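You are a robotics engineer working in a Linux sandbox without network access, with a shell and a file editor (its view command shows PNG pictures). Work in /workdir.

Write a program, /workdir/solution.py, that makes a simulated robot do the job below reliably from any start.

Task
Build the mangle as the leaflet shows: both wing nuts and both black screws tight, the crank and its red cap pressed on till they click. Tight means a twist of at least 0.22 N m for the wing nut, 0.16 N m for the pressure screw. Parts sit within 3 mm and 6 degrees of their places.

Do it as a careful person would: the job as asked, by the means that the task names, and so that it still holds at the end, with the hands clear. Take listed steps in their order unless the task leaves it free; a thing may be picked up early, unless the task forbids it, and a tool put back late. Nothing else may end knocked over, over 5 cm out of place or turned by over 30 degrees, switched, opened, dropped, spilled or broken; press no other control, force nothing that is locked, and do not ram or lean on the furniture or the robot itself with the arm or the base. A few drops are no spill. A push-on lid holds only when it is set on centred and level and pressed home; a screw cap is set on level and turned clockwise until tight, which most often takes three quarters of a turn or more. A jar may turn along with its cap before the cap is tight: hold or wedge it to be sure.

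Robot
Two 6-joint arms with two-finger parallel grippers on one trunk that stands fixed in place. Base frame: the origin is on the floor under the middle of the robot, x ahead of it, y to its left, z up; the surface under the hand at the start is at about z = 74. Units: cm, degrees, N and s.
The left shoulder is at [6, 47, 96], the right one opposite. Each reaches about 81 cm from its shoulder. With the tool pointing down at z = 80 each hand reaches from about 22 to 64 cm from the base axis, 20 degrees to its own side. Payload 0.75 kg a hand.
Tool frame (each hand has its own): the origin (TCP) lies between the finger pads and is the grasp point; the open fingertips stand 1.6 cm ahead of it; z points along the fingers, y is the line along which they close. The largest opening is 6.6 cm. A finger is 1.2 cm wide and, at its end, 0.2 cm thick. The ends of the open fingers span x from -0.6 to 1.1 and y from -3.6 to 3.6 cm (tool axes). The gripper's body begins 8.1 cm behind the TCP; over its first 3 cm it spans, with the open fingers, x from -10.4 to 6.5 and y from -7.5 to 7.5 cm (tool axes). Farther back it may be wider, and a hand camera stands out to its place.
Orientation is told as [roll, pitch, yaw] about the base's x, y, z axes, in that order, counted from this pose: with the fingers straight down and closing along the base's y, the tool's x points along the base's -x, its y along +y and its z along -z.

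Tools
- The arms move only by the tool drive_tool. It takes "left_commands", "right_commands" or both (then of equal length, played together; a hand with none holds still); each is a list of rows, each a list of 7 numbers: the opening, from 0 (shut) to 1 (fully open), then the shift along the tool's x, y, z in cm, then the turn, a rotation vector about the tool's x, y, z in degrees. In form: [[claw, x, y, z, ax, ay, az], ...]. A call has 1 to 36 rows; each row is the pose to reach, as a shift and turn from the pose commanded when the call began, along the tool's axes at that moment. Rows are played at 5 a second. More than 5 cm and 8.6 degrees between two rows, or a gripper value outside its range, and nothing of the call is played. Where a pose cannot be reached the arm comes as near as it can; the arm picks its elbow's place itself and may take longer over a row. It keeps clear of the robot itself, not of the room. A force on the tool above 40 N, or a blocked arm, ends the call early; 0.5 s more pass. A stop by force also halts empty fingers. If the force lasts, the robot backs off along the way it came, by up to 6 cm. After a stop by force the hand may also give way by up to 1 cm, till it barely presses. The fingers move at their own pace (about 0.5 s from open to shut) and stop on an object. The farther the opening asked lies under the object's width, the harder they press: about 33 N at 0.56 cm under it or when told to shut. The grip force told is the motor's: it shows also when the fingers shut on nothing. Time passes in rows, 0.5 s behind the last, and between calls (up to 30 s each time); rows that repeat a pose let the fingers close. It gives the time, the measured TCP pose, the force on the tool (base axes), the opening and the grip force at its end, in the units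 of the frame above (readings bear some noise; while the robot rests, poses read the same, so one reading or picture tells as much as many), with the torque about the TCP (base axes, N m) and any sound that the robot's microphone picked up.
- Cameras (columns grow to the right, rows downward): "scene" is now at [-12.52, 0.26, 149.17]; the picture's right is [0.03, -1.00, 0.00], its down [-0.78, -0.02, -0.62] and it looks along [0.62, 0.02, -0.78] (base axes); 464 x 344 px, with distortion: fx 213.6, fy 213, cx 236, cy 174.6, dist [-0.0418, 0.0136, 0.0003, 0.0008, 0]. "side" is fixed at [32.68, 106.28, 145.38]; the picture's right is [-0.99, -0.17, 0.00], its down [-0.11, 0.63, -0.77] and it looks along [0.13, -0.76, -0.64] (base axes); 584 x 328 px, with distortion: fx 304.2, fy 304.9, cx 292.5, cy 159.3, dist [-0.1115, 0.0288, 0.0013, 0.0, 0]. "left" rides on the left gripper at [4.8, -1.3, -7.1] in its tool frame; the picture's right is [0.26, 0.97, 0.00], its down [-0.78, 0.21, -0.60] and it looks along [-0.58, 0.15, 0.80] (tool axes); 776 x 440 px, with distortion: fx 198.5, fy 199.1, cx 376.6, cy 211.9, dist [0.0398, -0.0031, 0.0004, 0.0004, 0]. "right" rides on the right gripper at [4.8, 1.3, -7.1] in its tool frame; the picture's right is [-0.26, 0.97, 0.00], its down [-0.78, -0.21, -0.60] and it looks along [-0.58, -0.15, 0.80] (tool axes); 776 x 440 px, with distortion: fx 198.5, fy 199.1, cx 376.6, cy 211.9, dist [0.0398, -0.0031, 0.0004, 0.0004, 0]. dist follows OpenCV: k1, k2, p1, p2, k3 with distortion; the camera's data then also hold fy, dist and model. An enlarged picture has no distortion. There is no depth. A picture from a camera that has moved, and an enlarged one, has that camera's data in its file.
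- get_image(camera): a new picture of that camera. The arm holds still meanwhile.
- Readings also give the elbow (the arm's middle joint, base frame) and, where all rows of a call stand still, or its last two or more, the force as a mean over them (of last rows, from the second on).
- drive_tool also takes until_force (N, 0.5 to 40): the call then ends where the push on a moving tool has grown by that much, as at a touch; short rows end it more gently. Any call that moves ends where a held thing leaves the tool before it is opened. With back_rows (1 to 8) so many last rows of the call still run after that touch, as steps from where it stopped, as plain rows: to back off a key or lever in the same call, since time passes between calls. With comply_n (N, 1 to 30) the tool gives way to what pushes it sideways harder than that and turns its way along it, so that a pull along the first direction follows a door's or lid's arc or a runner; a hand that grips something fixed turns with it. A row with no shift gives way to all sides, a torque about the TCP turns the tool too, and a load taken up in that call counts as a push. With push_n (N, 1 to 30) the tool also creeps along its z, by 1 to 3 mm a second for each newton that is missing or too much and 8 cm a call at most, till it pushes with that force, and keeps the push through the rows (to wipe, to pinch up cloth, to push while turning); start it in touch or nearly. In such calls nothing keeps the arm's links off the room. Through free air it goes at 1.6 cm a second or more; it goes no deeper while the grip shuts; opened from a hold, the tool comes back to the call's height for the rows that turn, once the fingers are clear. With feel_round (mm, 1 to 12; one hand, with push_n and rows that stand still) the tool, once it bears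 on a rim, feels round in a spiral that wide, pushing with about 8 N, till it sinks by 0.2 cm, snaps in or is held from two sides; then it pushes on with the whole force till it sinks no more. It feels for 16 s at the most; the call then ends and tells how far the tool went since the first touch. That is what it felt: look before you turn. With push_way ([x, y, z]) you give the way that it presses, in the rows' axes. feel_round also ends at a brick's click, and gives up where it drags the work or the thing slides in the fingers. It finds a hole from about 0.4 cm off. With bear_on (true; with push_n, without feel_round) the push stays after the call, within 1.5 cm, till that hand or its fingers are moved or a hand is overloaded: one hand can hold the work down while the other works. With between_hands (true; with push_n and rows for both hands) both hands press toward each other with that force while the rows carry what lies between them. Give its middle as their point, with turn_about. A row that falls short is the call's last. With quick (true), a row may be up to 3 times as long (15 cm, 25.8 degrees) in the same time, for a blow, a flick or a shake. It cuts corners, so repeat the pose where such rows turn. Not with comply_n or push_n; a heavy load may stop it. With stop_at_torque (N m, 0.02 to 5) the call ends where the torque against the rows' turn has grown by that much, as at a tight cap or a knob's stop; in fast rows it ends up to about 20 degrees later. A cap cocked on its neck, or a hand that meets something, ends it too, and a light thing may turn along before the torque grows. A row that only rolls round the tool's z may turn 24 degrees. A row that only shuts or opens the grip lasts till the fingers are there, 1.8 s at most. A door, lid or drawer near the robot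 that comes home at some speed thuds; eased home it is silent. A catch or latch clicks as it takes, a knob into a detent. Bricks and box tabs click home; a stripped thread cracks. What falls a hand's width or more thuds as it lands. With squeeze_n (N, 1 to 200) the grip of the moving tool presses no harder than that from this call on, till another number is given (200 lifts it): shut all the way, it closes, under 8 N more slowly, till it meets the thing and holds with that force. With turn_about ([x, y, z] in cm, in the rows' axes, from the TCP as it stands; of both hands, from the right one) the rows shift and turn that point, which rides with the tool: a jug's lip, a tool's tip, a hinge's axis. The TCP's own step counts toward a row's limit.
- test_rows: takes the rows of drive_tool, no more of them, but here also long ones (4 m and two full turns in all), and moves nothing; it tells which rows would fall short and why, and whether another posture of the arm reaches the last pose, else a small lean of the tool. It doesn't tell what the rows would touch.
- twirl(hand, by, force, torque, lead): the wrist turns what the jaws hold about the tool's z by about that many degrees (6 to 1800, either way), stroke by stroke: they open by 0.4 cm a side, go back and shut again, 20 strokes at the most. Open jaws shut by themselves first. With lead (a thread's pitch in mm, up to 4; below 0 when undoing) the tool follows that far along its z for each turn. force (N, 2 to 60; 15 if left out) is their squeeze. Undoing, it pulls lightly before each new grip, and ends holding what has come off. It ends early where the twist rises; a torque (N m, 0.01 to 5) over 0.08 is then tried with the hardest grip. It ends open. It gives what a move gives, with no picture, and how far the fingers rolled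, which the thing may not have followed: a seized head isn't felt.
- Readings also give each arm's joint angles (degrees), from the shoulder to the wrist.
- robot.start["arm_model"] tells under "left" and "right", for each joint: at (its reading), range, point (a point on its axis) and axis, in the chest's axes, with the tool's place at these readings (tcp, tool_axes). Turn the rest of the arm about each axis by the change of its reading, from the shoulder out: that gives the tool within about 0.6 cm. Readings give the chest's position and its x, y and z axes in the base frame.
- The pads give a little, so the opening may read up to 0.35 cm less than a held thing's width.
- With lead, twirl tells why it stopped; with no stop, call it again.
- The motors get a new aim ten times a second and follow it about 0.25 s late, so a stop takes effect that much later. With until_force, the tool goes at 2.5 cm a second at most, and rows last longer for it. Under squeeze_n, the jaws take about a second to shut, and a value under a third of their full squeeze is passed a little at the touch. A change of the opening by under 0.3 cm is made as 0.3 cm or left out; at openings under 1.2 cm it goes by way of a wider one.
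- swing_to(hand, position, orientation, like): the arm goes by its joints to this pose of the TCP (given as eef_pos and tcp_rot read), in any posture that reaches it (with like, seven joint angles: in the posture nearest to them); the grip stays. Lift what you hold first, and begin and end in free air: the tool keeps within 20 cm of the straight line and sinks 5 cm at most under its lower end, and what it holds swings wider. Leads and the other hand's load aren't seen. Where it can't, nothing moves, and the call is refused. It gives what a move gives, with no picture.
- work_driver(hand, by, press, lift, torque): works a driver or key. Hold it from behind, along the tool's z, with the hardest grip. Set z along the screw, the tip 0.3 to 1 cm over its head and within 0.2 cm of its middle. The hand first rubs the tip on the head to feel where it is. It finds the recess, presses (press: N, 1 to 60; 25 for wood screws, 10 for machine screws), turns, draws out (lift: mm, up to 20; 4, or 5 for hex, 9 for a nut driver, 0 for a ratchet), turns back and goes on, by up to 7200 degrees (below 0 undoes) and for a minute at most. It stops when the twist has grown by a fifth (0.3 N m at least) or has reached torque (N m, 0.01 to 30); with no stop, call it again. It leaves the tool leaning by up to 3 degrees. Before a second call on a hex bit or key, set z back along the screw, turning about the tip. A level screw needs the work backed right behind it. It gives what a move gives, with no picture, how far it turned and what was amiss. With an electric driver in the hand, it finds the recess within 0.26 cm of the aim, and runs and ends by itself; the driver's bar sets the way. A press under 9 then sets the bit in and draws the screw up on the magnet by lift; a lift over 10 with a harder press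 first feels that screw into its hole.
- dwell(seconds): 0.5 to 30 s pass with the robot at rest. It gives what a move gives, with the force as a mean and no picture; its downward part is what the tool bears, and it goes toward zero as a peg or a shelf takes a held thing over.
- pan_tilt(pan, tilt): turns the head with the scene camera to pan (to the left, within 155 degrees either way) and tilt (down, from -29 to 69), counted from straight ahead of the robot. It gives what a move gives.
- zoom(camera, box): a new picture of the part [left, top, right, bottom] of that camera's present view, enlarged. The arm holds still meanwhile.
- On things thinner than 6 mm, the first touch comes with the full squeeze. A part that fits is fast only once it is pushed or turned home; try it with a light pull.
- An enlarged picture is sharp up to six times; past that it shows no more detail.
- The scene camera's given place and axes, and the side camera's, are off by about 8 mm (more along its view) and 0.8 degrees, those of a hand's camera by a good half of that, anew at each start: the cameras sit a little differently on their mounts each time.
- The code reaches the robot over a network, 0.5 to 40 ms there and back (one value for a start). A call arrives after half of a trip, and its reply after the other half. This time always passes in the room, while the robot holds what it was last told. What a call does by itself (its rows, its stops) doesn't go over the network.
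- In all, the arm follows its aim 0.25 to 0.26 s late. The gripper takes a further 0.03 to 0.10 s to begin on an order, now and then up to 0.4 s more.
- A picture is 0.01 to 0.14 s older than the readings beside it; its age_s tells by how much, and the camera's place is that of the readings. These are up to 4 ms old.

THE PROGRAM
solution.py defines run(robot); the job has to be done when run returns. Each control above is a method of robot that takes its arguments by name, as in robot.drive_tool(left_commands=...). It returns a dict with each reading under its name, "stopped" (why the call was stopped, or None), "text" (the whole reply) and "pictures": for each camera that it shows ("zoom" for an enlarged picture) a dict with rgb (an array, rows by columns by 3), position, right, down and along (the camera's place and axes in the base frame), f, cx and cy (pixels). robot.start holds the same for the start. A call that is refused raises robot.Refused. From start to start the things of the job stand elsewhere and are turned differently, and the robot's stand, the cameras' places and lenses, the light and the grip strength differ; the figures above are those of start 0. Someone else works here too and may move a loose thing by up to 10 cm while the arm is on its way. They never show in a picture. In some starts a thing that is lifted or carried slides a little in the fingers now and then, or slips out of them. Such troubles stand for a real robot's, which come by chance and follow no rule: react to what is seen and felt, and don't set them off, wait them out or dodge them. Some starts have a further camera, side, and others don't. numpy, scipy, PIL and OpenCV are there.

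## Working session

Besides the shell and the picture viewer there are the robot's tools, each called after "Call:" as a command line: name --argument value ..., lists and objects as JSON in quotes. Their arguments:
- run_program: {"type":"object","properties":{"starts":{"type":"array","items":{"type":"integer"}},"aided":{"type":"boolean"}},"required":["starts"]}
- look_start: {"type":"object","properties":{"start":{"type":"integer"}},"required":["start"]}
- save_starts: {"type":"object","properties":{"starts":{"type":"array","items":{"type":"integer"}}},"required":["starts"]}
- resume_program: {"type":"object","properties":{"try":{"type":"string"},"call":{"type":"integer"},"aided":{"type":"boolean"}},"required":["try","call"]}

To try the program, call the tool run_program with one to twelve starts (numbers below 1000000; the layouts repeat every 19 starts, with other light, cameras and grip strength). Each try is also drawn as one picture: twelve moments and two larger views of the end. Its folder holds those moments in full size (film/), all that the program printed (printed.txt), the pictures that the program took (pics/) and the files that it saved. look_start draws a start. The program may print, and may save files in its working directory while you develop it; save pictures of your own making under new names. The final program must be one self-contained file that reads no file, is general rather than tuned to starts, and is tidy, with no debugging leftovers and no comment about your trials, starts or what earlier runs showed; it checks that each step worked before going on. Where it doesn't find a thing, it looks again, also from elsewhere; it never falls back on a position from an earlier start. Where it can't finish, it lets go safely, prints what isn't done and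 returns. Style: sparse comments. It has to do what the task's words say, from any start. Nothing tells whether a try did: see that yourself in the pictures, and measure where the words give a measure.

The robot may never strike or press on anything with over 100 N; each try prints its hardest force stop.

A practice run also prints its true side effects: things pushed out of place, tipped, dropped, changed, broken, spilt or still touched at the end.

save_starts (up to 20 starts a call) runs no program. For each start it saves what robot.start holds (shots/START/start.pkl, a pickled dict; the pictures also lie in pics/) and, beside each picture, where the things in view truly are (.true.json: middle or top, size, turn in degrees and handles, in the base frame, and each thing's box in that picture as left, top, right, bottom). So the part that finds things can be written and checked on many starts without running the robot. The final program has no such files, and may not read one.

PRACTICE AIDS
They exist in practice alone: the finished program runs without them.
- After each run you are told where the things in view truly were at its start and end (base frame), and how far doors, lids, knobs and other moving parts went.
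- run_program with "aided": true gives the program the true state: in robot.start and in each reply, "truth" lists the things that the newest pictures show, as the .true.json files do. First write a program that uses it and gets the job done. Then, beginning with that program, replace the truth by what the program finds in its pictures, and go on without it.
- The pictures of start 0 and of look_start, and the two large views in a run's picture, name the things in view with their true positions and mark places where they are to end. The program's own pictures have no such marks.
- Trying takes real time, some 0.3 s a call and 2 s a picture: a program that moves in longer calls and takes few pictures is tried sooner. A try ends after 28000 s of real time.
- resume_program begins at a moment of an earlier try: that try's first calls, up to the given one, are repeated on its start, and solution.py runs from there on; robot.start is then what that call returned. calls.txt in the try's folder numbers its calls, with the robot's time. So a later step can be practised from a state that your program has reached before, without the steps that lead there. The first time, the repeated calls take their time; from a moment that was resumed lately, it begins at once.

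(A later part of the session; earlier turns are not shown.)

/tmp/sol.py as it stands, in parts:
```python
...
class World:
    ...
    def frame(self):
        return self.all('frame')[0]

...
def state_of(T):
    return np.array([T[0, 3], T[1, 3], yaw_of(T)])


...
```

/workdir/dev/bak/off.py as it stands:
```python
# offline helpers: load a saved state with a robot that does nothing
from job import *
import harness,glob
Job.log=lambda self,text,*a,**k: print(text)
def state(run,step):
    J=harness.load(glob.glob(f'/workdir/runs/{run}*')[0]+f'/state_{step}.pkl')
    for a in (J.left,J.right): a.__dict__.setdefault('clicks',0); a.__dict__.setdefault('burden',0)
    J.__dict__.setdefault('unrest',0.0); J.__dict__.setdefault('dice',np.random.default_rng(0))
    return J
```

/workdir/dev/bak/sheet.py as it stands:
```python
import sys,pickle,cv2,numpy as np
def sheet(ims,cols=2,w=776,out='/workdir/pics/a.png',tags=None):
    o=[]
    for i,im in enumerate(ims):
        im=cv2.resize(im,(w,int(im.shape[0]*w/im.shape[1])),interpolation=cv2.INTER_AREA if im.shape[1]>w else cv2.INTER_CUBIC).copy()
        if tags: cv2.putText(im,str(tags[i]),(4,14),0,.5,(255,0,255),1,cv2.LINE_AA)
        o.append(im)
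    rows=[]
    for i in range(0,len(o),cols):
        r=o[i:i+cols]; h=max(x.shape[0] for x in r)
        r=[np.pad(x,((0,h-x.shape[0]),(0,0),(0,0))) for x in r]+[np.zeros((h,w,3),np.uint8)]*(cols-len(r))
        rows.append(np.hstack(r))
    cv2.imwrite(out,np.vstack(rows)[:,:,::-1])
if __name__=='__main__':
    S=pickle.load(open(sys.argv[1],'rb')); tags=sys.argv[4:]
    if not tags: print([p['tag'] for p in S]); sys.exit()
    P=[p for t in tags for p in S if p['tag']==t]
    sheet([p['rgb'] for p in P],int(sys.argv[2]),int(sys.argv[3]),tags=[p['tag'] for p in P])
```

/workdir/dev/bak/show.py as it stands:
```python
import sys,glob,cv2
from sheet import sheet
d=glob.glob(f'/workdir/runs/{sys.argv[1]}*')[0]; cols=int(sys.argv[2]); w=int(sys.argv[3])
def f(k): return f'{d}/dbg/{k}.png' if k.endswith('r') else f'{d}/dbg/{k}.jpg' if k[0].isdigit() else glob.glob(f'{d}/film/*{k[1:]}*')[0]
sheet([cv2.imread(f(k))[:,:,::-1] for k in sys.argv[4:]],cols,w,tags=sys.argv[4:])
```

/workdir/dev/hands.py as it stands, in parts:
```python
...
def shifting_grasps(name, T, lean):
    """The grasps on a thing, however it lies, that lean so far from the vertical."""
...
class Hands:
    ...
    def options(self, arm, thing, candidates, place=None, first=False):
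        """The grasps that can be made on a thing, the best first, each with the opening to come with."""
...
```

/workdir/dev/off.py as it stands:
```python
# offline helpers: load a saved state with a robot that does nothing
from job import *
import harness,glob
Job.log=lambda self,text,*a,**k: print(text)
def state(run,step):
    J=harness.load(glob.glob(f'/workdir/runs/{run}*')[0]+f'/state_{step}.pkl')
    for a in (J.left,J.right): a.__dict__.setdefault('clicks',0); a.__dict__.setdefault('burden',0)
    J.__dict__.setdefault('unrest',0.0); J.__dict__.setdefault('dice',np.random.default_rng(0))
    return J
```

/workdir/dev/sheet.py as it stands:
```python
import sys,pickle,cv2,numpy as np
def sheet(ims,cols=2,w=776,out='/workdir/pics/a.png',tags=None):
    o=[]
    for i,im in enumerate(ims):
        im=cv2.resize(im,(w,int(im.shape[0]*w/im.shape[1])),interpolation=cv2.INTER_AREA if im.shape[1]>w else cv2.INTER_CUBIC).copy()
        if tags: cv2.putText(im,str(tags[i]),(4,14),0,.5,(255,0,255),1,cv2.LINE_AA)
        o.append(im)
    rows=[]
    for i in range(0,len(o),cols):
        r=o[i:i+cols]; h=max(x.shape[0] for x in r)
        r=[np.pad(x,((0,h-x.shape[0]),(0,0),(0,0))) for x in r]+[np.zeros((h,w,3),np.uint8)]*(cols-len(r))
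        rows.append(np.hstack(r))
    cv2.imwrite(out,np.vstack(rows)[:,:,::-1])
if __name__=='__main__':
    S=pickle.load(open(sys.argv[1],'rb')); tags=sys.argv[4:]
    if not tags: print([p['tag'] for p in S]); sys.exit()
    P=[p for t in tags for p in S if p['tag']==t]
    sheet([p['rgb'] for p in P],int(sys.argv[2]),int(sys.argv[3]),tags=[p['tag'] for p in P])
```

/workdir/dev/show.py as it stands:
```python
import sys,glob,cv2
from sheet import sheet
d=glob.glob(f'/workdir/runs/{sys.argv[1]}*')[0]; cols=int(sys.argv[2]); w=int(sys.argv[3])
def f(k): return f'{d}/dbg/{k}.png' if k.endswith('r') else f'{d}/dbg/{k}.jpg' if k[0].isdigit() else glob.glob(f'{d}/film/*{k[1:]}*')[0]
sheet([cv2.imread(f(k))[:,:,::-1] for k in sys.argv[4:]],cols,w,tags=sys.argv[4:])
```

```bash
cd /workdir/dev; cat world.py
```

```text
from shapes import *

# ---------------------------------------------------------------- what is where

DECK = np.array([(17.6, y, z) for y in range(-68, 69) for z in (78, 81, 83.8)]
                + [(6 + r * math.cos(a), k * 47 + r * math.sin(a), z) for k in (1, -1) for a in np.arange(-1.6, 1.7, 0.1)
                   for r, z in ((14.5, 78), (13, 83.8), (11, 87), (8, 91), (7, 95))])
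SLOP = np.diag([0.05, 0.05, 0.05, 0.1, 0.1, 0.1]) ** 2
LARGE = [['frame'], ['top bar'], ['blue roller'], ['pan'], ['drive roller']]
SMALL = [['board'], ['block'], ['crank'], ['red bearing'], ['cap'], ['brass bearing'], ['button'], ['spring', 'wing nut']]


class Trouble(Exception):
    pass


class Lost(Exception):
    """A thing has left the hand, or is not where it was."""


class Bump(Exception):
    """An arm has been stopped on its way."""


class Barred(Trouble):
    """An arm cannot get where it is to go."""


class Mark:
    """A place on the table where a thing has lain still."""

    def __init__(self, T):
        self.T = T


class Thing:
    """A thing lies at a mark, sits at a place in another thing, or is in a hand."""

    def __init__(self, name, T):
        self.name, self.kind = name, KINDS[name]
        self.shape, self.merged = self.kind.shape, []
        self.source = self.grasp = self.width = None
        self.lay(T)

    def lay(self, T):
        self.mark, self.host, self.seat = Mark(T), None, None

    def attach(self, host, seat):
        self.mark, self.host, self.seat = None, host, seat

    @property
    def T(self):
        return self.mark.T if self.host is None else self.host.T @ self.seat

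    def within(self, other):
        return self is other or isinstance(self.host, Thing) and self.host.within(other)

    def carried_by(self, arm):
        return self.host is arm is not None or isinstance(self.host, Thing) and self.host.carried_by(arm)


class Head:
    """The scene camera, with the error of its mount."""
    sigmas, fix = np.array([0.8, 0.8, 1.2, 0.8, 0.8, 0.8]), np.eye(4)

    def __init__(self):
        self.errors, self.doubt = np.zeros(6), np.diag(self.sigmas ** 2)

    def forward(self, told):
        return told @ twist(self.errors)

    def rates(self, told):
        return np.eye(6)


class Sight:
    """A picture, the rig that bore the camera, and the camera's pose on that rig."""

    def __init__(self, view, rig, q, lens, screens=()):
        self.view, self.rig, self.q, self.lens, self.screens = view, rig, q, lens, list(screens)

    @property
    def camera(self):
        return self.rig.fix @ self.rig.forward(self.q) @ self.lens


def levelled(T, like):
    """A pose put at the height and the tilt of another."""
    return pose((*T[:2, 3], like[2, 3]), swivel(T[:3, :3] @ like[2, :3], EZ) @ T[:3, :3])


def grounded(T, eye, like):
    """A pose moved along the line of sight to the height of another, and levelled."""
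    return levelled(pose(eye + (T[:3, 3] - eye) * (like[2, 3] - eye[2]) / (T[2, 3] - eye[2]), T[:3, :3]), like)


def stitch(whole, tiles, scale=8.0, low=(16, -58), high=(94, 104)):
    """Joins pictures taken from one point into one that looks straight down."""
    eye = whole.told[:3, 3]
    w, h = round((high[1] - low[1]) * scale), round((high[0] - low[0]) * scale)
    v, u = np.mgrid[:h, :w].reshape(2, -1)
    points = np.c_[high[0] - v / scale, high[1] - u / scale, np.full(w * h, TABLE)]
    total, weights, base = np.zeros((h, w, 3), np.float32), np.full((h, w, 1), 1e-9, np.float32), None
    for view in [whole] + tiles:
        uv = view.project(apply(inv(view.told), points)).reshape(h, w, 2).astype(np.float32)
        image = cv2.remap(view.rgb, uv, None, cv2.INTER_CUBIC).astype(np.float32)
        edge = np.minimum(uv, np.float32((view.w - 1, view.h - 1)) - uv).min(2)
        weight = ramp(edge, 2, 30)[..., None] ** 2
        if base is None:
            base, weight = image, weight * 1e-3
        else:
            fair = (edge > 8) & (base.min(2) > 70) & (np.maximum(base, image).max(2) < 240)
            if fair.sum() > 500:
                image *= np.median(base[fair] / (image[fair] + 0.5), axis=0)
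        total += weight * image
        weights += weight
    return dict(rgb=np.clip(total / weights, 0, 255).astype(np.uint8), f=scale * (eye[2] - TABLE), position=eye,
                cx=(high[1] - eye[1]) * scale + 0.5, cy=(high[0] - eye[0]) * scale + 0.5, right=-EY, down=-EX, along=-EZ)


def table_tint(view, camera):
    """The table's colour in a picture, or None if little of the table is in it."""
    uv = np.mgrid[0:view.w:4, 0:view.h:4].reshape(2, -1).T
    d = view.rays(uv) @ camera[:3, :3].T
    p = camera[:3, 3] + d * ((TABLE - camera[2, 3]) / d[:, 2:])
    uv = uv[(d[:, 2] < 0) & (p[:, 0] > 27) & (p[:, 0] < 62) & (p[:, 1] > -30) & (p[:, 1] < 70)]
    chroma, light = view.chroma[uv[:, 1], uv[:, 0]], view.light[uv[:, 1], uv[:, 0]]
    return np.median(chroma[light > np.median(light)], axis=0) if len(uv) > 300 else None


class World:
    def __init__(self):
        self.things, self.sightings = [], []
        self.head = Head()
        self.top, self.hidden, self.backdrop = None, np.array([[0, 0, 99.0]]), np.zeros((0, 3))

    def all(self, name):
        return [t for t in self.things if t.name == name]

    @property
    def frame(self):
        return self.all('frame')[0]

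    def parts_of(self, thing):
        return [t for t in self.things if t.within(thing)]

    def screens(self, sight, skip=()):
        """All that may stand between a camera and a thing, in the camera's frame."""
        back = inv(sight.camera)
        return sight.screens + [(t.shape, back @ t.T) for t in self.things if t not in skip]

    def outline_table(self, sight):
        """The table's edges are the first long straight lines outward from its middle."""
        view = sight.view
        edges = np.minimum(tinted_norm(cv2.morphologyEx(view.smooth, cv2.MORPH_GRADIENT, np.ones((5, 5)))), 30)

        def lines(out, distances, along, slope):
            out, side = rot((0, 0, slope)) @ out, rot((0, 0, slope + 90)) @ out
            p = distances[:, None, None] * out + along[:, None] * side + TABLE * EZ
            uv = view.project(apply(inv(sight.camera), p.reshape(-1, 3))).reshape(len(distances), -1, 2)
            return np.percentile(cv2.remap(edges, uv.astype(np.float32), None, cv2.INTER_LINEAR, borderValue=30), 15, axis=1)

        sides = ((-EX, np.arange(-33, -17, 0.2), np.arange(-65, 30.0)), (EY, np.arange(62, 106, 0.2), np.arange(-68, -30.0)),
                 (-EY, np.arange(25, 60, 0.2), np.arange(30, 68.0)))
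        slope = max(np.arange(-4, 4.1, 0.25), key=lambda slope: lines(*sides[0], slope).sum())
        self.top = np.array([(1, 0, -84)] + [(*(rot((0, 0, slope)) @ out)[:2], -distances[found.argmax() if found.any() else -1] - 0.2)
                                            for out, distances, along in sides
                                            for found in [lines(out, distances, along, slope) > 9]])

    def cloud(self, skip=(), arm=None):
        """Points on all things, but for some and for what an arm carries."""
        return np.vstack([apply(t.T, t.kind.cloud) for t in self.things if t not in skip and not t.carried_by(arm)]
                         + [self.backdrop, DECK])

    def inland(self, points):
        """How far points lie inside the table's edge, and outside the stretch that the leaflet hides."""
        points = np.atleast_2d(points)[:, :2]
        inside, outside = ((points @ planes[:, :2].T + planes[:, 2]).max(1) for planes in (self.top, self.hidden))
        return np.minimum(-inside, outside)

    def outline_leaflet(self, sight):
        """What stands pale and unknown behind the frame is the leaflet."""
        plan = Plan(sight.view, sight.camera, (52, 22), np.array([40, 82]), TABLE, 2, self.screens(sight))
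        pale = (plan.like('table') < 0.5) & (plan.like('cream') + plan.like('white') > 0.7)
        points = np.argwhere(cv2.morphologyEx(pale.astype(np.uint8), cv2.MORPH_OPEN, np.ones((3, 3))))[:, ::-1]
        points = points / plan.scale + plan.corner
        local = apply(inv(self.frame.T), np.c_[points, np.zeros(len(points))])
        points = points[(local[:, 1] > 9) & (np.abs(points[:, 1] - self.frame.T[1, 3] * points[:, 0] / self.frame.T[0, 3]) < 32)]
        if len(points) > 100:
            hull = ConvexHull(points)
            self.hidden = hull.equations - (0, 0, 1.0)
            columns = np.round(points[:, 1] / 1.5)
            self.backdrop = np.array([(points[columns == c, 0].min() + 0.5, 1.5 * c, TABLE + z)
                                      for c in np.unique(columns) for z in np.arange(0, 32, 1.5)])

    def leeway(self, sight, X, shift_sigma, yaw_sigma):
        """What is known beforehand of a thing that lies on the table at X in the camera's frame."""
        A = carry(inv(sight.lens @ X))
        J = sight.rig.rates(sight.q)
        up = carry(pose(R=(sight.camera @ X)[:3, :3].T))
        loose = up @ np.diag([shift_sigma, shift_sigma, 0.06, 0.2, 0.2, yaw_sigma]) ** 2 @ up.T
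        return np.linalg.inv(A @ (J @ sight.rig.doubt @ J.T + SLOP) @ A.T + loose)

    def polish(self, sight, kind, T, others, spread_cm=0.6):
        """Fits the edges of a thing that lies near T."""
        X = inv(sight.camera) @ T
        prior = self.leeway(sight, X, spread_cm, 6 if kind.period or abs(T[2, 2]) < 0.99 else 0.5)
        reach = int(np.clip(spread_cm * sight.view.f[0] / apply(X, kind.shape.middle)[2], 4, 24))
        return refine(sight.view, kind.shape, X, prior, others, (reach, max(3, reach // 2), 3))

    def track(self, sight, thing, prior, radius):
        """Fits a thing that is thought to be within radius (cm) of where it is believed to be."""
        X, view, others = inv(sight.camera) @ thing.T, sight.view, self.screens(sight, [thing, *thing.merged])
        pixels = radius * view.f[0] / max(np.linalg.norm(apply(X, thing.shape.middle)), 5)
        starts = [X] + ([T for _, T in slide(view, thing.shape, X, pixels, others, 3)] if pixels > 7 else [])
        reach = int(np.clip(pixels / 2, 6, 20))
        fits = [refine(view, thing.shape, T, prior, others, (reach, reach // 2 + 1, 3), X) for T in starts]
        return max(fits, key=lambda f: f.score * min(f.count, 0.7 * fits[0].count + 1))

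    def find(self, sight, kind, middle, half, skip=(), yaws=None, rest=None):
        """The likeliest thing of a kind in a stretch of table: its score and its fit."""
        others, rest = self.screens(sight, skip), kind.rests[0] if rest is None else rest
        shape, half = kind.shape, np.broadcast_to(half, 2).astype(float)
        period = kind.period if abs(rest[2, 2]) > 0.99 else 360
        step = 0 if not period else 30 if kind.size < 2.5 else 15 if kind.size < 6 else 8
        angles = [0] if not period else np.arange(0, period, step) if yaws is None else yaws
        centre = apply(rest, shape.middle)
        plan = Plan(sight.view, sight.camera, middle, half + 1.5 * kind.size + 3, centre[2], 8 if kind.size < 6 else 3, others)
        mass = cv2.GaussianBlur(plan.like(kind.colour) * plan.known, (0, 0), min(0.4 * kind.size, 2) * plan.scale)
        cells, found = np.ceil(half / 7).astype(int), []
        for cell in np.ndindex(*cells):
            at, reach = middle[:2] + half * ((2 * np.array(cell) + 1) / cells - 1), (half / cells).max()
            a, b = (np.maximum((at + k * reach - plan.corner) * plan.scale, 0).astype(int) for k in (-1, 1))
            if mass[a[1]:b[1] + 1, a[0]:b[0] + 1].max() > 0.1:
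                poses = [flat(*at, 0, yaw) @ shift(-centre[0], -centre[1], 0) @ rest for yaw in angles]
                tries = sorted((plan.match(shape, T, reach) for T in poses), key=lambda m: -m[0])
                found += [m for m in tries[:3] if self.inland(m[1][:3, 3])[0] > 0]
        best = (0.0, None)
        for _, T in sorted(found, key=lambda m: -m[0])[:5]:
            poses = [pose(T[:3, 3], rot((0, 0, a * step)) @ T[:3, :3]) for a in ((-0.33, 0, 0.33) if step else (0,))]
            fill, T = max((plan.match(shape, P, 0.3 * kind.size + 0.5) for P in poses), key=lambda m: m[0])
            fit = self.polish(sight, kind, T, others, 0.3 + 0.03 * kind.size)
            fit.fill, fit.rest = fill, rest
            score = math.sqrt(max(fill, 0) * fit.score)
            if score > best[0]:
                best = (score, fit)
        return best

    def touches(self, thing, T):
        return cKDTree(self.cloud(self.parts_of(thing))).query(apply(T, thing.kind.cloud))[0].min() < 0.9

    def search(self, sights, thing, middle, half):
        """Looks for a thing however it lies, on the table or on another, and takes the best match as its place; gives the score."""
        kind, own, found = thing.kind, self.parts_of(thing), []
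        lifts = (0, 1.7, BRACKET_TOP + 0.5) if thing.name == 'board' else (0, 1.7)
        for sight, lift, rest in product(sights, lifts, kind.rests):
            score, fit = self.find(sight, kind, middle, half, own, rest=shift(0, 0, lift) @ rest)
            T = grounded(sight.camera @ fit.T, sight.camera[:3, 3], fit.rest) if fit else None
            if score > 0.27 and (not lift or thing.name != 'frame' and self.touches(thing, T)):
                tries = [self.find(other, kind, apply(T, kind.shape.middle), 0.4, own, [0], pose(T[2, 3] * EZ, T[:3, :3]))
                         for other in sights if other is not sight] + [(score, fit)]
                value = sum(max(f.fill, 0) * f.score ** 2 * f.count for _, f in tries if f)
                found.append((value * (1 + 0.05 * (rest[2, 2] > 0.99) - 0.05 * (lift > 0)), max(s for s, _ in tries), T))
        _, score, T = max(found, key=lambda f: f[0], default=(0, 0.0, thing.T))
        self.values = sorted(((round(v), round(float(T[2, 2]), 2), round(float(T[2, 3]) - 74, 1)) for v, _, T in found), reverse=True)[:5]  #DBG
        thing.lay(T @ turn(0, 0, 180) if thing.name == 'frame' and T[0, 1] < 0 else T)
        return score

    def find_bore(self, sights, cap):
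        """The two ends of the cap look alike, but for the dark bore in one."""
        ends = (cap.T, cap.T @ shift(0, 0, cap.kind.high[2]) @ turn(180, 0, 0))
        sight, n = min(product(sights, (0, 1)), key=lambda pair: unit((inv(ends[pair[1]]) @ pair[0].camera)[:3, 3])[2])
        X = self.polish(sight, cap.kind, ends[n], self.screens(sight, [cap])).T
        bore, rim = (np.median(ndimage.map_coordinates(sight.view.light, sight.view.project(apply(X, ring(0, 0, 0, r))).T[::-1], order=1))
                     for r in (0.3, 0.87))
        self.values = (round(bore - rim, 2), n)  #DBG
        cap.lay(ends[n if bore < rim - 0.25 else 1 - n])

    def find_perch(self, sight, thing):
        """Fits a thing that may lean on others in all its freedom."""
        kind, others = thing.kind, self.screens(sight, self.parts_of(thing))
        X, middle = inv(sight.camera) @ thing.T, shift(*kind.shape.middle)
        a, b = np.minimum(120 / (kind.high - kind.low)[1::-1], 20)
        fits = [refine(sight.view, kind.shape, X @ middle @ turn(*tilt, 0) @ inv(middle), spread(0.8, 0.8, 0.8, a, b, 5), others, (20, 10, 5, 3))
                for tilt in ((0, 0), (a, 0), (-a, 0), (0, b), (0, -b))]
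        fit = max(fits, key=lambda f: f.score)
        if fit.score > self.polish(sight, kind, thing.T, others).score + 0.08:
            thing.lay(sight.camera @ fit.T)

    def note(self, sight, thing, fit):
        """Records a sighting of a thing on the table, and betters the calibration with all sightings."""
        X = sight.lens @ fit.T
        A = carry(inv(X))
        ray = np.r_[inv(fit.T)[:3, 3], 0, 0, 0] * (0.002 + 0.015 / thing.kind.size)
        cover = np.linalg.inv(fit.info / 6 + np.eye(6) * 1e-3) + A @ SLOP @ A.T + np.outer(ray, ray)
        self.sightings.append((sight.rig, sight.q, X, A, np.linalg.inv(cover), thing.mark))

    def sighted(self, mark):
        return any(s[5] is mark for s in self.sightings)

    def calibrate(self, rounds=2):
        rigs, marks = ({id(s[k]): s[k] for s in self.sightings} for k in (0, 5))
        sizes = [len(r.sigmas) for r in rigs.values()] + [3] * len(marks)
        where = {key: np.arange(a, a + n) for key, a, n in zip([*rigs, *marks], np.cumsum([0] + sizes), sizes)}
        for _ in range(rounds):
            H, g = np.eye(sum(sizes)) * 1e-3, np.zeros(sum(sizes))
            for key, rig in rigs.items():
                H[where[key], where[key]] += 1 / rig.sigmas ** 2
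                g[where[key]] -= rig.errors / rig.sigmas ** 2
            for rig, q, X, A, W, mark in self.sightings:
                r = untwist(inv(mark.T) @ rig.forward(q) @ X)
                across = carry(pose(R=mark.T[:3, :3].T))[:, [0, 1, 5]]
                J, i = np.c_[A @ rig.rates(q), -across], np.r_[where[id(rig)], where[id(mark)]]
                JW = J.T @ W / math.sqrt(1 + r @ W @ r / 16)
                H[np.ix_(i, i)] += JW @ J
                g[i] -= JW @ r
            doubt = np.linalg.inv(H)
            x = doubt @ g
            for key, rig in rigs.items():
                rig.errors, rig.doubt = rig.errors + x[where[key]], doubt[np.ix_(where[key], where[key])]
            for key, mark in marks.items():
                dx, dy, yaw = x[where[key]]
                mark.T = pose(mark.T[:3, 3] + (dx, dy, 0), rot((0, 0, yaw)) @ mark.T[:3, :3])

    def take_stock(self, sight, groups=LARGE + SMALL, middle=np.array([48.0, 22.0]), half=(26, 72)):
        """Finds the things that are not yet known."""
        for group in groups:
            while True:
                names = [n for n in group if len(self.all(n)) < KINDS[n].count]
                tries = [(*self.find(sight, KINDS[n], middle, half), n) for n in names if n != 'drive roller']
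                for blue in self.all('blue roller') if names == ['drive roller'] else []:
                    yaws = yaw_of(blue.T) + np.array([0, 180])
                    tries = [(*self.find(sight, KINDS[names[0]], apply(blue.T, (0, k * 7.5, 0)), 2, yaws=yaws), names[0])
                             for k in (1, -1)]
                score, fit, name = max(tries, key=lambda t: t[0], default=(0, None, None))
                if score < 0.3:
                    break
                self.add(sight, name, fit)

    def add(self, sight, name, fit):
        T = grounded(sight.camera @ fit.T, sight.camera[:3, 3], fit.rest)
        if name == 'frame' and T[0, 1] < 0:
            T, fit.T, fit.info = T @ turn(0, 0, 180), fit.T @ turn(0, 0, 180), carry(turn(0, 0, 180)) @ fit.info @ carry(turn(0, 0, 180))
        thing = Thing(name, T)
        self.things.append(thing)
        self.note(sight, thing, fit)
        if name == 'block':
            for k in (1, -1):
                self.things.append(Thing('screw', T))
                self.things[-1].attach(thing, shift(k * SCREW_X, 0, SCREW_REST))
        if name == 'drive roller' and self.all('blue roller'):
            self.things.append(Thing('rack', levelled(pose((T + self.all('blue roller')[0].T)[:3, 3] / 2, T[:3, :3]), shift(0, 0, TABLE))))
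        return thing
```

```bash
cd /workdir/dev; ./lg 079_start202 "saved put_nuts" | cut -c1-150 | head -90; cat simwalk.py
```

```text
[801 1161s] === saved put_nuts at call 801
[801 1161s] carry by right lean 62 to [-10.5 0. 16.5]
[805 1170s] spot screw 0.33 edges 0.38 <137>
[810 1175s] take screw right miss [0.02 0.11 -0.01 -0.2 -0.23 0. ] opening 3.06 settle [0.37, 0.07]
[813 1183s] locate 0.89 n 52 fix [0. 0. 0. 0. 0. 0.] <138>
[814 1183s] holds screw 0.50 [-0.08 -0.02 -0.06 0.78 0.67 -1.16] 0.55 [-0.09 0.01 -0.04 1.06 1.54 -1.48] <139>
[816 1185s] locate 0.62 n 133 fix [0. 0. 0. 0. 0. 0.] <140>
[817 1185s] holds screw 0.55 [-0.01 0.01 0.01 0.05 -0.38 -0.12] 0.56 [0. 0.01 -0.02 0.01 -0.77 -0.25] <141>
[820 1187s] settle [0.14, 0.13, 0.2, 0.08]
[821 1188s] feed -0.30 [-0.06 -0.03 0.11] 0.6 f [-0.52 0.69 4.9 ]
[822 1194s] rubbed [0.14 0.27 0.38] 0.5 f [-3.31 0.23 0.2 ]
[823 1195s] feed -0.30 [0.12 0.32 0.08] 0.6 f [5.23 -1.48 1.8 ]
[824 1201s] rubbed [0.33 0.24 0.12] 0.3 f [-0.21 0.5 -1.1 ]
[825 1202s] feed -0.30 [0.1 0.28 0.08] 0.6 f [5.66 -2.67 1.9 ]
[827 1203s] locate 0.60 n 138 fix [0. 0. 0. 0. 0. 0.] <142>
[828 1203s] holds screw 0.42 [0.08 0.03 0.05 -0.68 -0.68 1.03] 0.50 [0.13 -0.01 -0.01 -1.1 -2.74 1.49] <143>
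[831 1206s] settle [0.16, 0.26, 0.19, 0.08]
[832 1207s] feed -0.30 [-0. 0. 0.05] 0.5 f [-5.06 2.39 1. ]
[833 1212s] rubbed [0.04 -0.17 0.26] 0.2 f [-3.11 0.43 -0.4 ]
[834 1214s] feed -0.30 [0. -0.12 0.04] 0.4 f [4.58 -3.5 3.3 ]
[835 1220s] rubbed [0.28 0.23 0.14] 0.3 f [2.61 -0.34 -1.2 ]
[836 1221s] feed -0.30 [0.09 0.18 0.01] 0.1 f [4.94 -1.79 0.9 ]
[837 1222s] feed -0.39 [-0.02 0.16 -0. ] 0.5 f [0.19 0.6 3.3 ]
[839 1222s] locate 0.59 n 151 fix [0. 0. 0. 0. 0. 0.] <144>
[840 1222s] holds screw 0.54 [-0.02 -0.01 -0.01 -0.13 -0.25 0.13] 0.55 [0. -0.02 -0.06 -0.48 -1.18 -0.13] <145>
[840 1222s] settle [0.06]
[841 1224s] feed -0.30 [0.01 0.05 0.08] 0.3 f [-5.08 3.69 0.2 ]
[842 1230s] rubbed [0.24 0.08 0.42] 0.5 f [1.1 0.12 -0.7 ]
[843 1231s] feed -0.30 [0.14 0.1 0.01] 0.4 f [5.76 -2.47 0.8 ]
[844 1232s] feed -0.39 [0.06 0.12 0.01] 0.4 f [5.02 -0.79 1.6 ]
[845 1238s] rubbed [0.23 0.17 0.18] 0.4 f [2.24 -1.85 -0.7 ]
[846 1239s] feed -0.30 [0.02 0.11 0.01] 0.3 f [3.84 -1.81 0.3 ]
[847 1240s] feed -0.39 [-0.03 0.12 0.02] 0.6 f [0.08 0.7 3.3 ]
[849 1241s] locate 0.63 n 141 fix [0. 0. 0. 0. 0. 0.] <146>
[850 1241s] holds screw 0.44 [0.06 -0.01 0.05 -0.3 -0.57 0.35] 0.51 [0.11 -0.01 -0.01 -0.6 -3.29 -0.06] <147>
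[853 1244s] settle [0.17, 0.26, 0.12, 0.04]
[854 1245s] feed -0.30 [-0.01 -0.04 0.09] 0.1 f [-6.55 2.35 -0.7 ]
[855 1250s] rubbed [0.09 -0.22 0.37] 0.3 f [4.45 -2.3 -1. ]
[856 1252s] feed -0.30 [-0.06 -0.1 0. ] 0.4 f [6.36 -2.56 1.2 ]
[857 1252s] feed -0.40 [-0.14 -0.02 0.02] 0.9 f [-0.64 1.89 4.8 ]
[858 1258s] rubbed [-0.01 -0.17 0.03] 0.5 f [-6.45 2.25 -0.3 ]
[859 1259s] feed -0.37 [0.01 -0.06 0. ] 0.5 f [3.73 -1.42 1.3 ]
[861 1260s] locate 0.62 n 156 fix [0. 0. 0. 0. 0. 0.] <148>
[862 1260s] holds screw 0.47 [0.01 -0. 0.01 -0.14 0.56 0.07] 0.54 [0.21 -0. 0.03 -0.23 -2.64 -0.36] <149>
[863 1261s] settle [0.52, 0.07]
[864 1262s] feed -0.30 [-0.04 0.06 -0.14] 0.8 f [-2.62 1.04 6.7 ]
[865 1263s] feed -0.54 [-0.07 0.07 -0.15] 0.8 f [-2.62 0.84 4.7 ]
[866 1269s] rubbed [0.08 0.04 -0.02] 0.5 f [-4.92 0.69 0.2 ]
[867 1270s] feed -0.42 [0.07 0.01 -0.11] 0.3 f [5.05 -2.19 0.3 ]
[868 1271s] feed -0.51 [0.05 0.02 -0.12] 0.3 f [5.55 -2.07 1.5 ]
[869 1277s] rubbed [0.23 0.16 -0.13] 0.3 f [-1.62 0.86 -0.8 ]
[870 1278s] feed -0.53 [0.16 0.2 -0.25] 0.2 f [7.17 -2.84 -0.3 ]
[871 1279s] feed -0.65 [0.07 0.15 -0.25] 0.4 f [5.25 -1.98 1.9 ]
 File "solution.py", line 10, in run
 job.py", line 536, in put_screws
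 job.py", line 530, in stand_screw
 hands.py", line 561, in persist
 job.py", line 525, in action
 hands.py", line 524, in put_back
world.Trouble: no place to set down the screw
 [873] drive_tool stopped=None heard=thud
 [874] drive_tool stopped=None heard=thud, thud, thud, thud
from off import *
import sys,time,io,contextlib
np.set_printoptions(precision=1,suppress=True,linewidth=200)
def outcome(rng,side,post,s,d):
    n=rng.normal(size=3); a=abs(s)
    if side=='L' and d>4 and not post and rng.random()<0.65:
        f=rng.uniform(0.15,0.5); return s*f,d*f,0,True
    if side=='L' and not post:
        ds=(0.25*d-0.3 if s>0 else -0.5*d)+0.6*n[0]; dd=(-0.22*d+0.015*a+0.25*n[1]) if d>=0 else 0.6+0.6*n[1]; dn=-0.025*s+0.25*n[2]
    elif side=='L':
        ds=(0.09*s+0.9*d if s>0 else -0.05*s+1.2*d)+0.8*n[0]; dd=(0.025*a+0.25*n[1]) if d>=0 else (1.3 if s<0 else 0.3)+0.5*n[1]; dn=-0.03*s-0.3*d+0.2*n[2]
    elif not post:
        f=min(a/16,1)*np.sign(-s); ds=-2*f+0.5*n[0]; dd=0.65*abs(f)+0.15*n[1]-0.3*d; dn=0.55*f+0.2*n[2]
    else:
        f=min(a/10,1)*np.sign(-s); ds=-2.5*f+n[0]*min(a/10+0.3,1); dd=1.1*abs(f)+0.3*n[1]-0.3*d; dn=0.4*f+0.2*n[2]
    return s+ds,d+dd,dn,False
def simulate(run,seed,step='put_pan',jitter=0):
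    J=state(run,step); rng=np.random.default_rng(seed); w=J.world; log=[]
    if jitter: w.frame.lay(stand(state_of(w.frame.T)+rng.normal(size=3)*(0.5,0.5,1.5)))
    J.log=lambda *a,**k:None
    def tow(G,path):
        start,end=state_of(w.frame.T),state_of(path[-1]); side='LR'[int(G[0,3]>0)]; horn=HORNS[int(side=='R')]; post=G[2,3]>10
        p0=placed(start[None],-horn[None])[0,0]; p1=placed(end[None],-horn[None])[0,0]
        u=rot((0,0,end[2]))[:2,:2]@unit(horn)
        s,d,n,slip=outcome(rng,side,post,end[2]-start[2],(p1-p0)@u)
        yaw=start[2]+s; u=rot((0,0,(start[2]+yaw)/2))[:2,:2]@unit(horn)
        p=p0+d*u+n*np.array([-u[1],u[0]])
        new=np.r_[p+rot((0,0,yaw))[:2,:2]@horn,yaw]
        w.frame.lay(stand(new)); log.append(f'{side}{"p" if post else ""}{end[2]-start[2]:.0f}/{(p1-p0)@u:.0f}{"!" if slip else ""}')
        J.minroom=min(J.minroom,float(J.elbow_room()(new)))
    def shift_thing(thing,usable,**wishes):
        plan=J.plan_shift(thing,usable,**wishes)
        log.append('['+thing.name[:5]+('' if plan else '?')+']')
        if plan is None: raise Trouble('noplan')
        thing.lay(plan[3])
    J.tow,J.shift_thing,J.minroom=tow,shift_thing,9
    t=time.time(); s0=state_of(w.frame.T)
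    try: J.walk_frame(); res='ok'
    except Trouble as e: res='FAIL '+str(e)
    here=state_of(w.frame.T)
    lever=(rot((0,0,here[2]))@EY)[:2]@(here[:2]-J.right.chain.base[:2])
    print(run[9:],seed,res,sum(l[0]!='[' for l in log),s0,'->',here,f'reach {J.reach_left(here):.1f} lever {lever:.0f} room {J.elbow_room()(here):.1f} min {J.minroom:.1f} {time.time()-t:.0f}s',' '.join(log),flush=True)
    return J
if __name__=='__main__':
    n=int(sys.argv[1])
    for run in sys.argv[2:]:
        for seed in range(n): simulate(run,seed,jitter=seed>0)
```

```bash
cd /workdir/dev; python show.py 079_start202 2 776 137 138 140 141; grep -h "carry by" /workdir/runs/07*/log.txt /workdir/runs/06*/log.txt | sed 's/.*carry/carry/' | sort | uniq -c
```

```text
     11 carry by left lean 0 to [-10.5   0.   16.5]
      4 carry by left lean 1 to [-10.5   0.   16.5]
      4 carry by left lean 12 to [-10.5   0.   16.5]
      5 carry by left lean 24 to [-10.5   0.   16.5]
      4 carry by left lean 24 to [10.5  0.  16.5]
      1 carry by left lean 33 to [10.5  0.  16.5]
      7 carry by left lean 35 to [-10.5   0.   16.5]
      5 carry by left lean 35 to [10.5  0.  16.5]
      2 carry by left lean 45 to [-10.5   0.   16.5]
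      1 carry by left lean 45 to [10.5  0.  16.5]
      3 carry by left lean 54 to [-10.5   0.   16.5]
      7 carry by right lean 12 to [10.5  0.  16.5]
      5 carry by right lean 24 to [10.5  0.  16.5]
      9 carry by right lean 35 to [10.5  0.  16.5]
      6 carry by right lean 45 to [10.5  0.  16.5]
      1 carry by right lean 62 to [-10.5   0.   16.5]
      2 carry by right lean 62 to [10.5  0.  16.5]
```

View /workdir/pics/a.png

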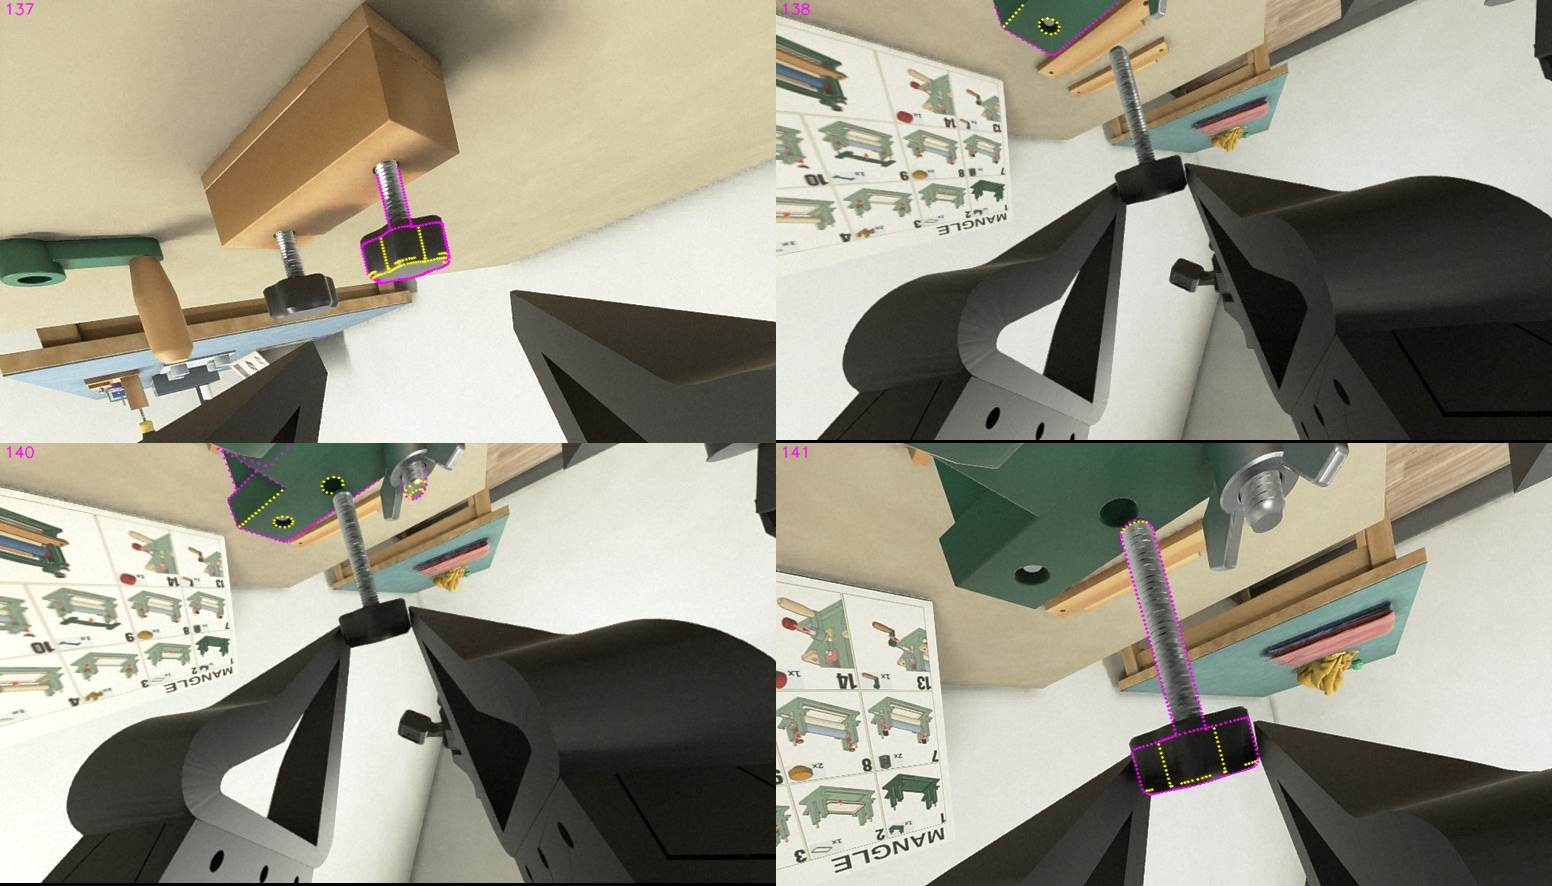

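```bash
cd /workdir/dev; ./lg 079_start199 | grep -E "walk|shift|saved|drag" | head -30; cat > t80.py <<'E'
from off import *
import time
np.set_printoptions(precision=1,suppress=True,linewidth=200)
for step in ('survey','walk_frame','put_bar','put_screws','put_crank'):
    J=state('079_start199',step); cap=J.world.all('cap')[0]
    print(step,state_of(J.world.frame.T),cap.T[:3,3],[(a.side,l,len(J.options(a,cap,shifting_grasps('cap',cap.T,l)))) for a in (J.left,J.right) for l in LEANS+(50,56,62,70) if J.options(a,cap,shifting_grasps('cap',cap.T,l))])
E
python t80.py; ls -d /workdir/runs/07* /workdir/runs/06* | tr '\n' ' '
```

```text
[30 61s] === saved survey at call 30
[30 61s] shift top bar by left to [40. 84.] -135 lean 0 tilt 0 to 0 span 2.6 2.6
[44 84s] === saved prepare at call 44
[44 84s] shift pan by right to [60. 0.] 90 lean 35 tilt 0 to 0 span 0.3 0.3
[60 104s] shift pan by left to [40. 30.] 105 lean 35 tilt 0 to 0 span 0.3 0.3
[70 120s] shift pan by left to [40. 30.] 105 lean 35 tilt 0 to 0 span 0.3 0.3
[115 180s] === saved put_pan at call 115
[115 180s] walk [57.7 31.66 -83.08] reach -12.1 goal [47. 29.66 -100. ] 3.4
[129 197s] walk [56.73 28.71 -64.84] reach -19.2 goal [47. 29.71 -100. ] 3.4
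[141 210s] walk [55.39 28.33 -60.48] reach -20.4 goal [47. 29.33 -105. ] 3.4
[156 226s] walk [50.96 28.76 -82.99] reach -5.2 goal [47. 29.76 -100. ] 3.3
[171 242s] walk [47.79 30.29 -100.63] reach 2.6 goal [47. 29.29 -105. ] 3.4
[185 264s] walk [48.22 29.24 -101.61] reach 2.4 goal [48.22 29.24 -101.61] 2.4
[185 264s] === saved walk_frame at call 185
[238 319s] === saved put_brass at call 238
[289 381s] === saved put_rollers at call 289
[348 441s] === saved put_red at call 348
[374 466s] shift spring by right to [38. 2.] -90 lean 35 tilt 0 to 0 span 1.9 1.9
[385 480s] shift spring by right to [38. 2.] 0 lean 24 tilt 0 to 0 span 1.9 1.9
[387 486s] shift spring by right to [38. 2.] -90 lean 35 tilt 0 to 0 span 1.9 1.9
[395 498s] shift spring by right to [38. 2.] -90 lean 35 tilt 0 to 0 span 1.9 1.9
[439 552s] === saved put_springs at call 439
[485 602s] === saved put_buttons at call 485
[544 690s] === saved put_bar at call 544
[544 690s] shift wing nut by left to [34. 9.] 30 lean 24 tilt 0 to 0 span 3.4 3.4
[646 843s] shift wing nut by left to [40. 6.] -90 lean 12 tilt 0 to 0 span 1.6 1.7
[649 848s] shift wing nut by left to [40. 8.] 90 lean 12 tilt 0 to 0 span 1.6 1.7
[746 997s] === saved put_nuts at call 746
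[874 1190s] === saved put_screws at call 874
[940 1283s] === saved put_boards at call 940
survey [ 57.7  31.7 -83.2] [62.5 14.1 74. ] [('left', 45, 2), ('left', -45, 2)]
walk_frame [  48.2   29.2 -101.6] [62.6 14.1 74. ] [('left', -24, 6)]
put_bar [  48.1   29.2 -101.7] [62.7 14.  74. ] [('left', -24, 4)]
put_screws [  48.2   29.3 -101.6] [62.7 14.1 74. ] [('left', -24, 4)]
put_crank [  48.3   29.2 -102.1] [62.8 14.1 74. ] []
/workdir/runs/060_start5 /workdir/runs/061_start5 /workdir/runs/062_start10 /workdir/runs/062_start7 /workdir/runs/062_start8 /workdir/runs/062_start9 /workdir/runs/063_start8 /workdir/runs/064_start10 /workdir/runs/065_start11 /workdir/runs/065_start12 /workdir/runs/065_start15 /workdir/runs/065_start17 /workdir/runs/066_start17 /workdir/runs/067_start17 /workdir/runs/068_start17 /workdir/runs/069_start13 /workdir/runs/069_start14 /workdir/runs/069_start16 /workdir/runs/069_start18 /workdir/runs/070_start1 /workdir/runs/070_start2 /workdir/runs/071_start1 /workdir/runs/071_start2 /workdir/runs/072_start20 /workdir/runs/072_start21 /workdir/runs/072_start23 /workdir/runs/072_start24 /workdir/runs/073_start1 /workdir/runs/073_start2 /workdir/runs/073_start4 /workdir/runs/073_start5 /workdir/runs/073_start6 /workdir/runs/073_start8 /workdir/runs/074_start25 /workdir/runs/074_start27 /workdir/runs/074_start29 /workdir/runs/074_start32 /workdir/runs/074_start33 /workdir/runs/074_start40 /workdir/runs/074_start43 /workdir/runs/075_start0 /workdir/runs/075_start14 /workdir/runs/075_start3 /workdir/runs/075_start4 /workdir/runs/075_start7 /workdir/runs/075_start9 /workdir/runs/076_start35 /workdir/runs/076_start36 /workdir/runs/076_start37 /workdir/runs/076_start48 /workdir/runs/076_start52 /workdir/runs/076_start59 /workdir/runs/076_start71 /workdir/runs/077_start100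 /workdir/runs/077_start101 /workdir/runs/078_start100 /workdir/runs/078_start101 /workdir/runs/078_start102 /workdir/runs/078_start103 /workdir/runs/078_start104 /workdir/runs/078_start106 /workdir/runs/078_start119 /workdir/runs/078_start138 /workdir/runs/079_start195 /workdir/runs/079_start196 /workdir/runs/079_start197 /workdir/runs/079_start198 /workdir/runs/079_start199 /workdir/runs/079_start201 /workdir/runs/079_start202 /workdir/runs/079_start207 
```

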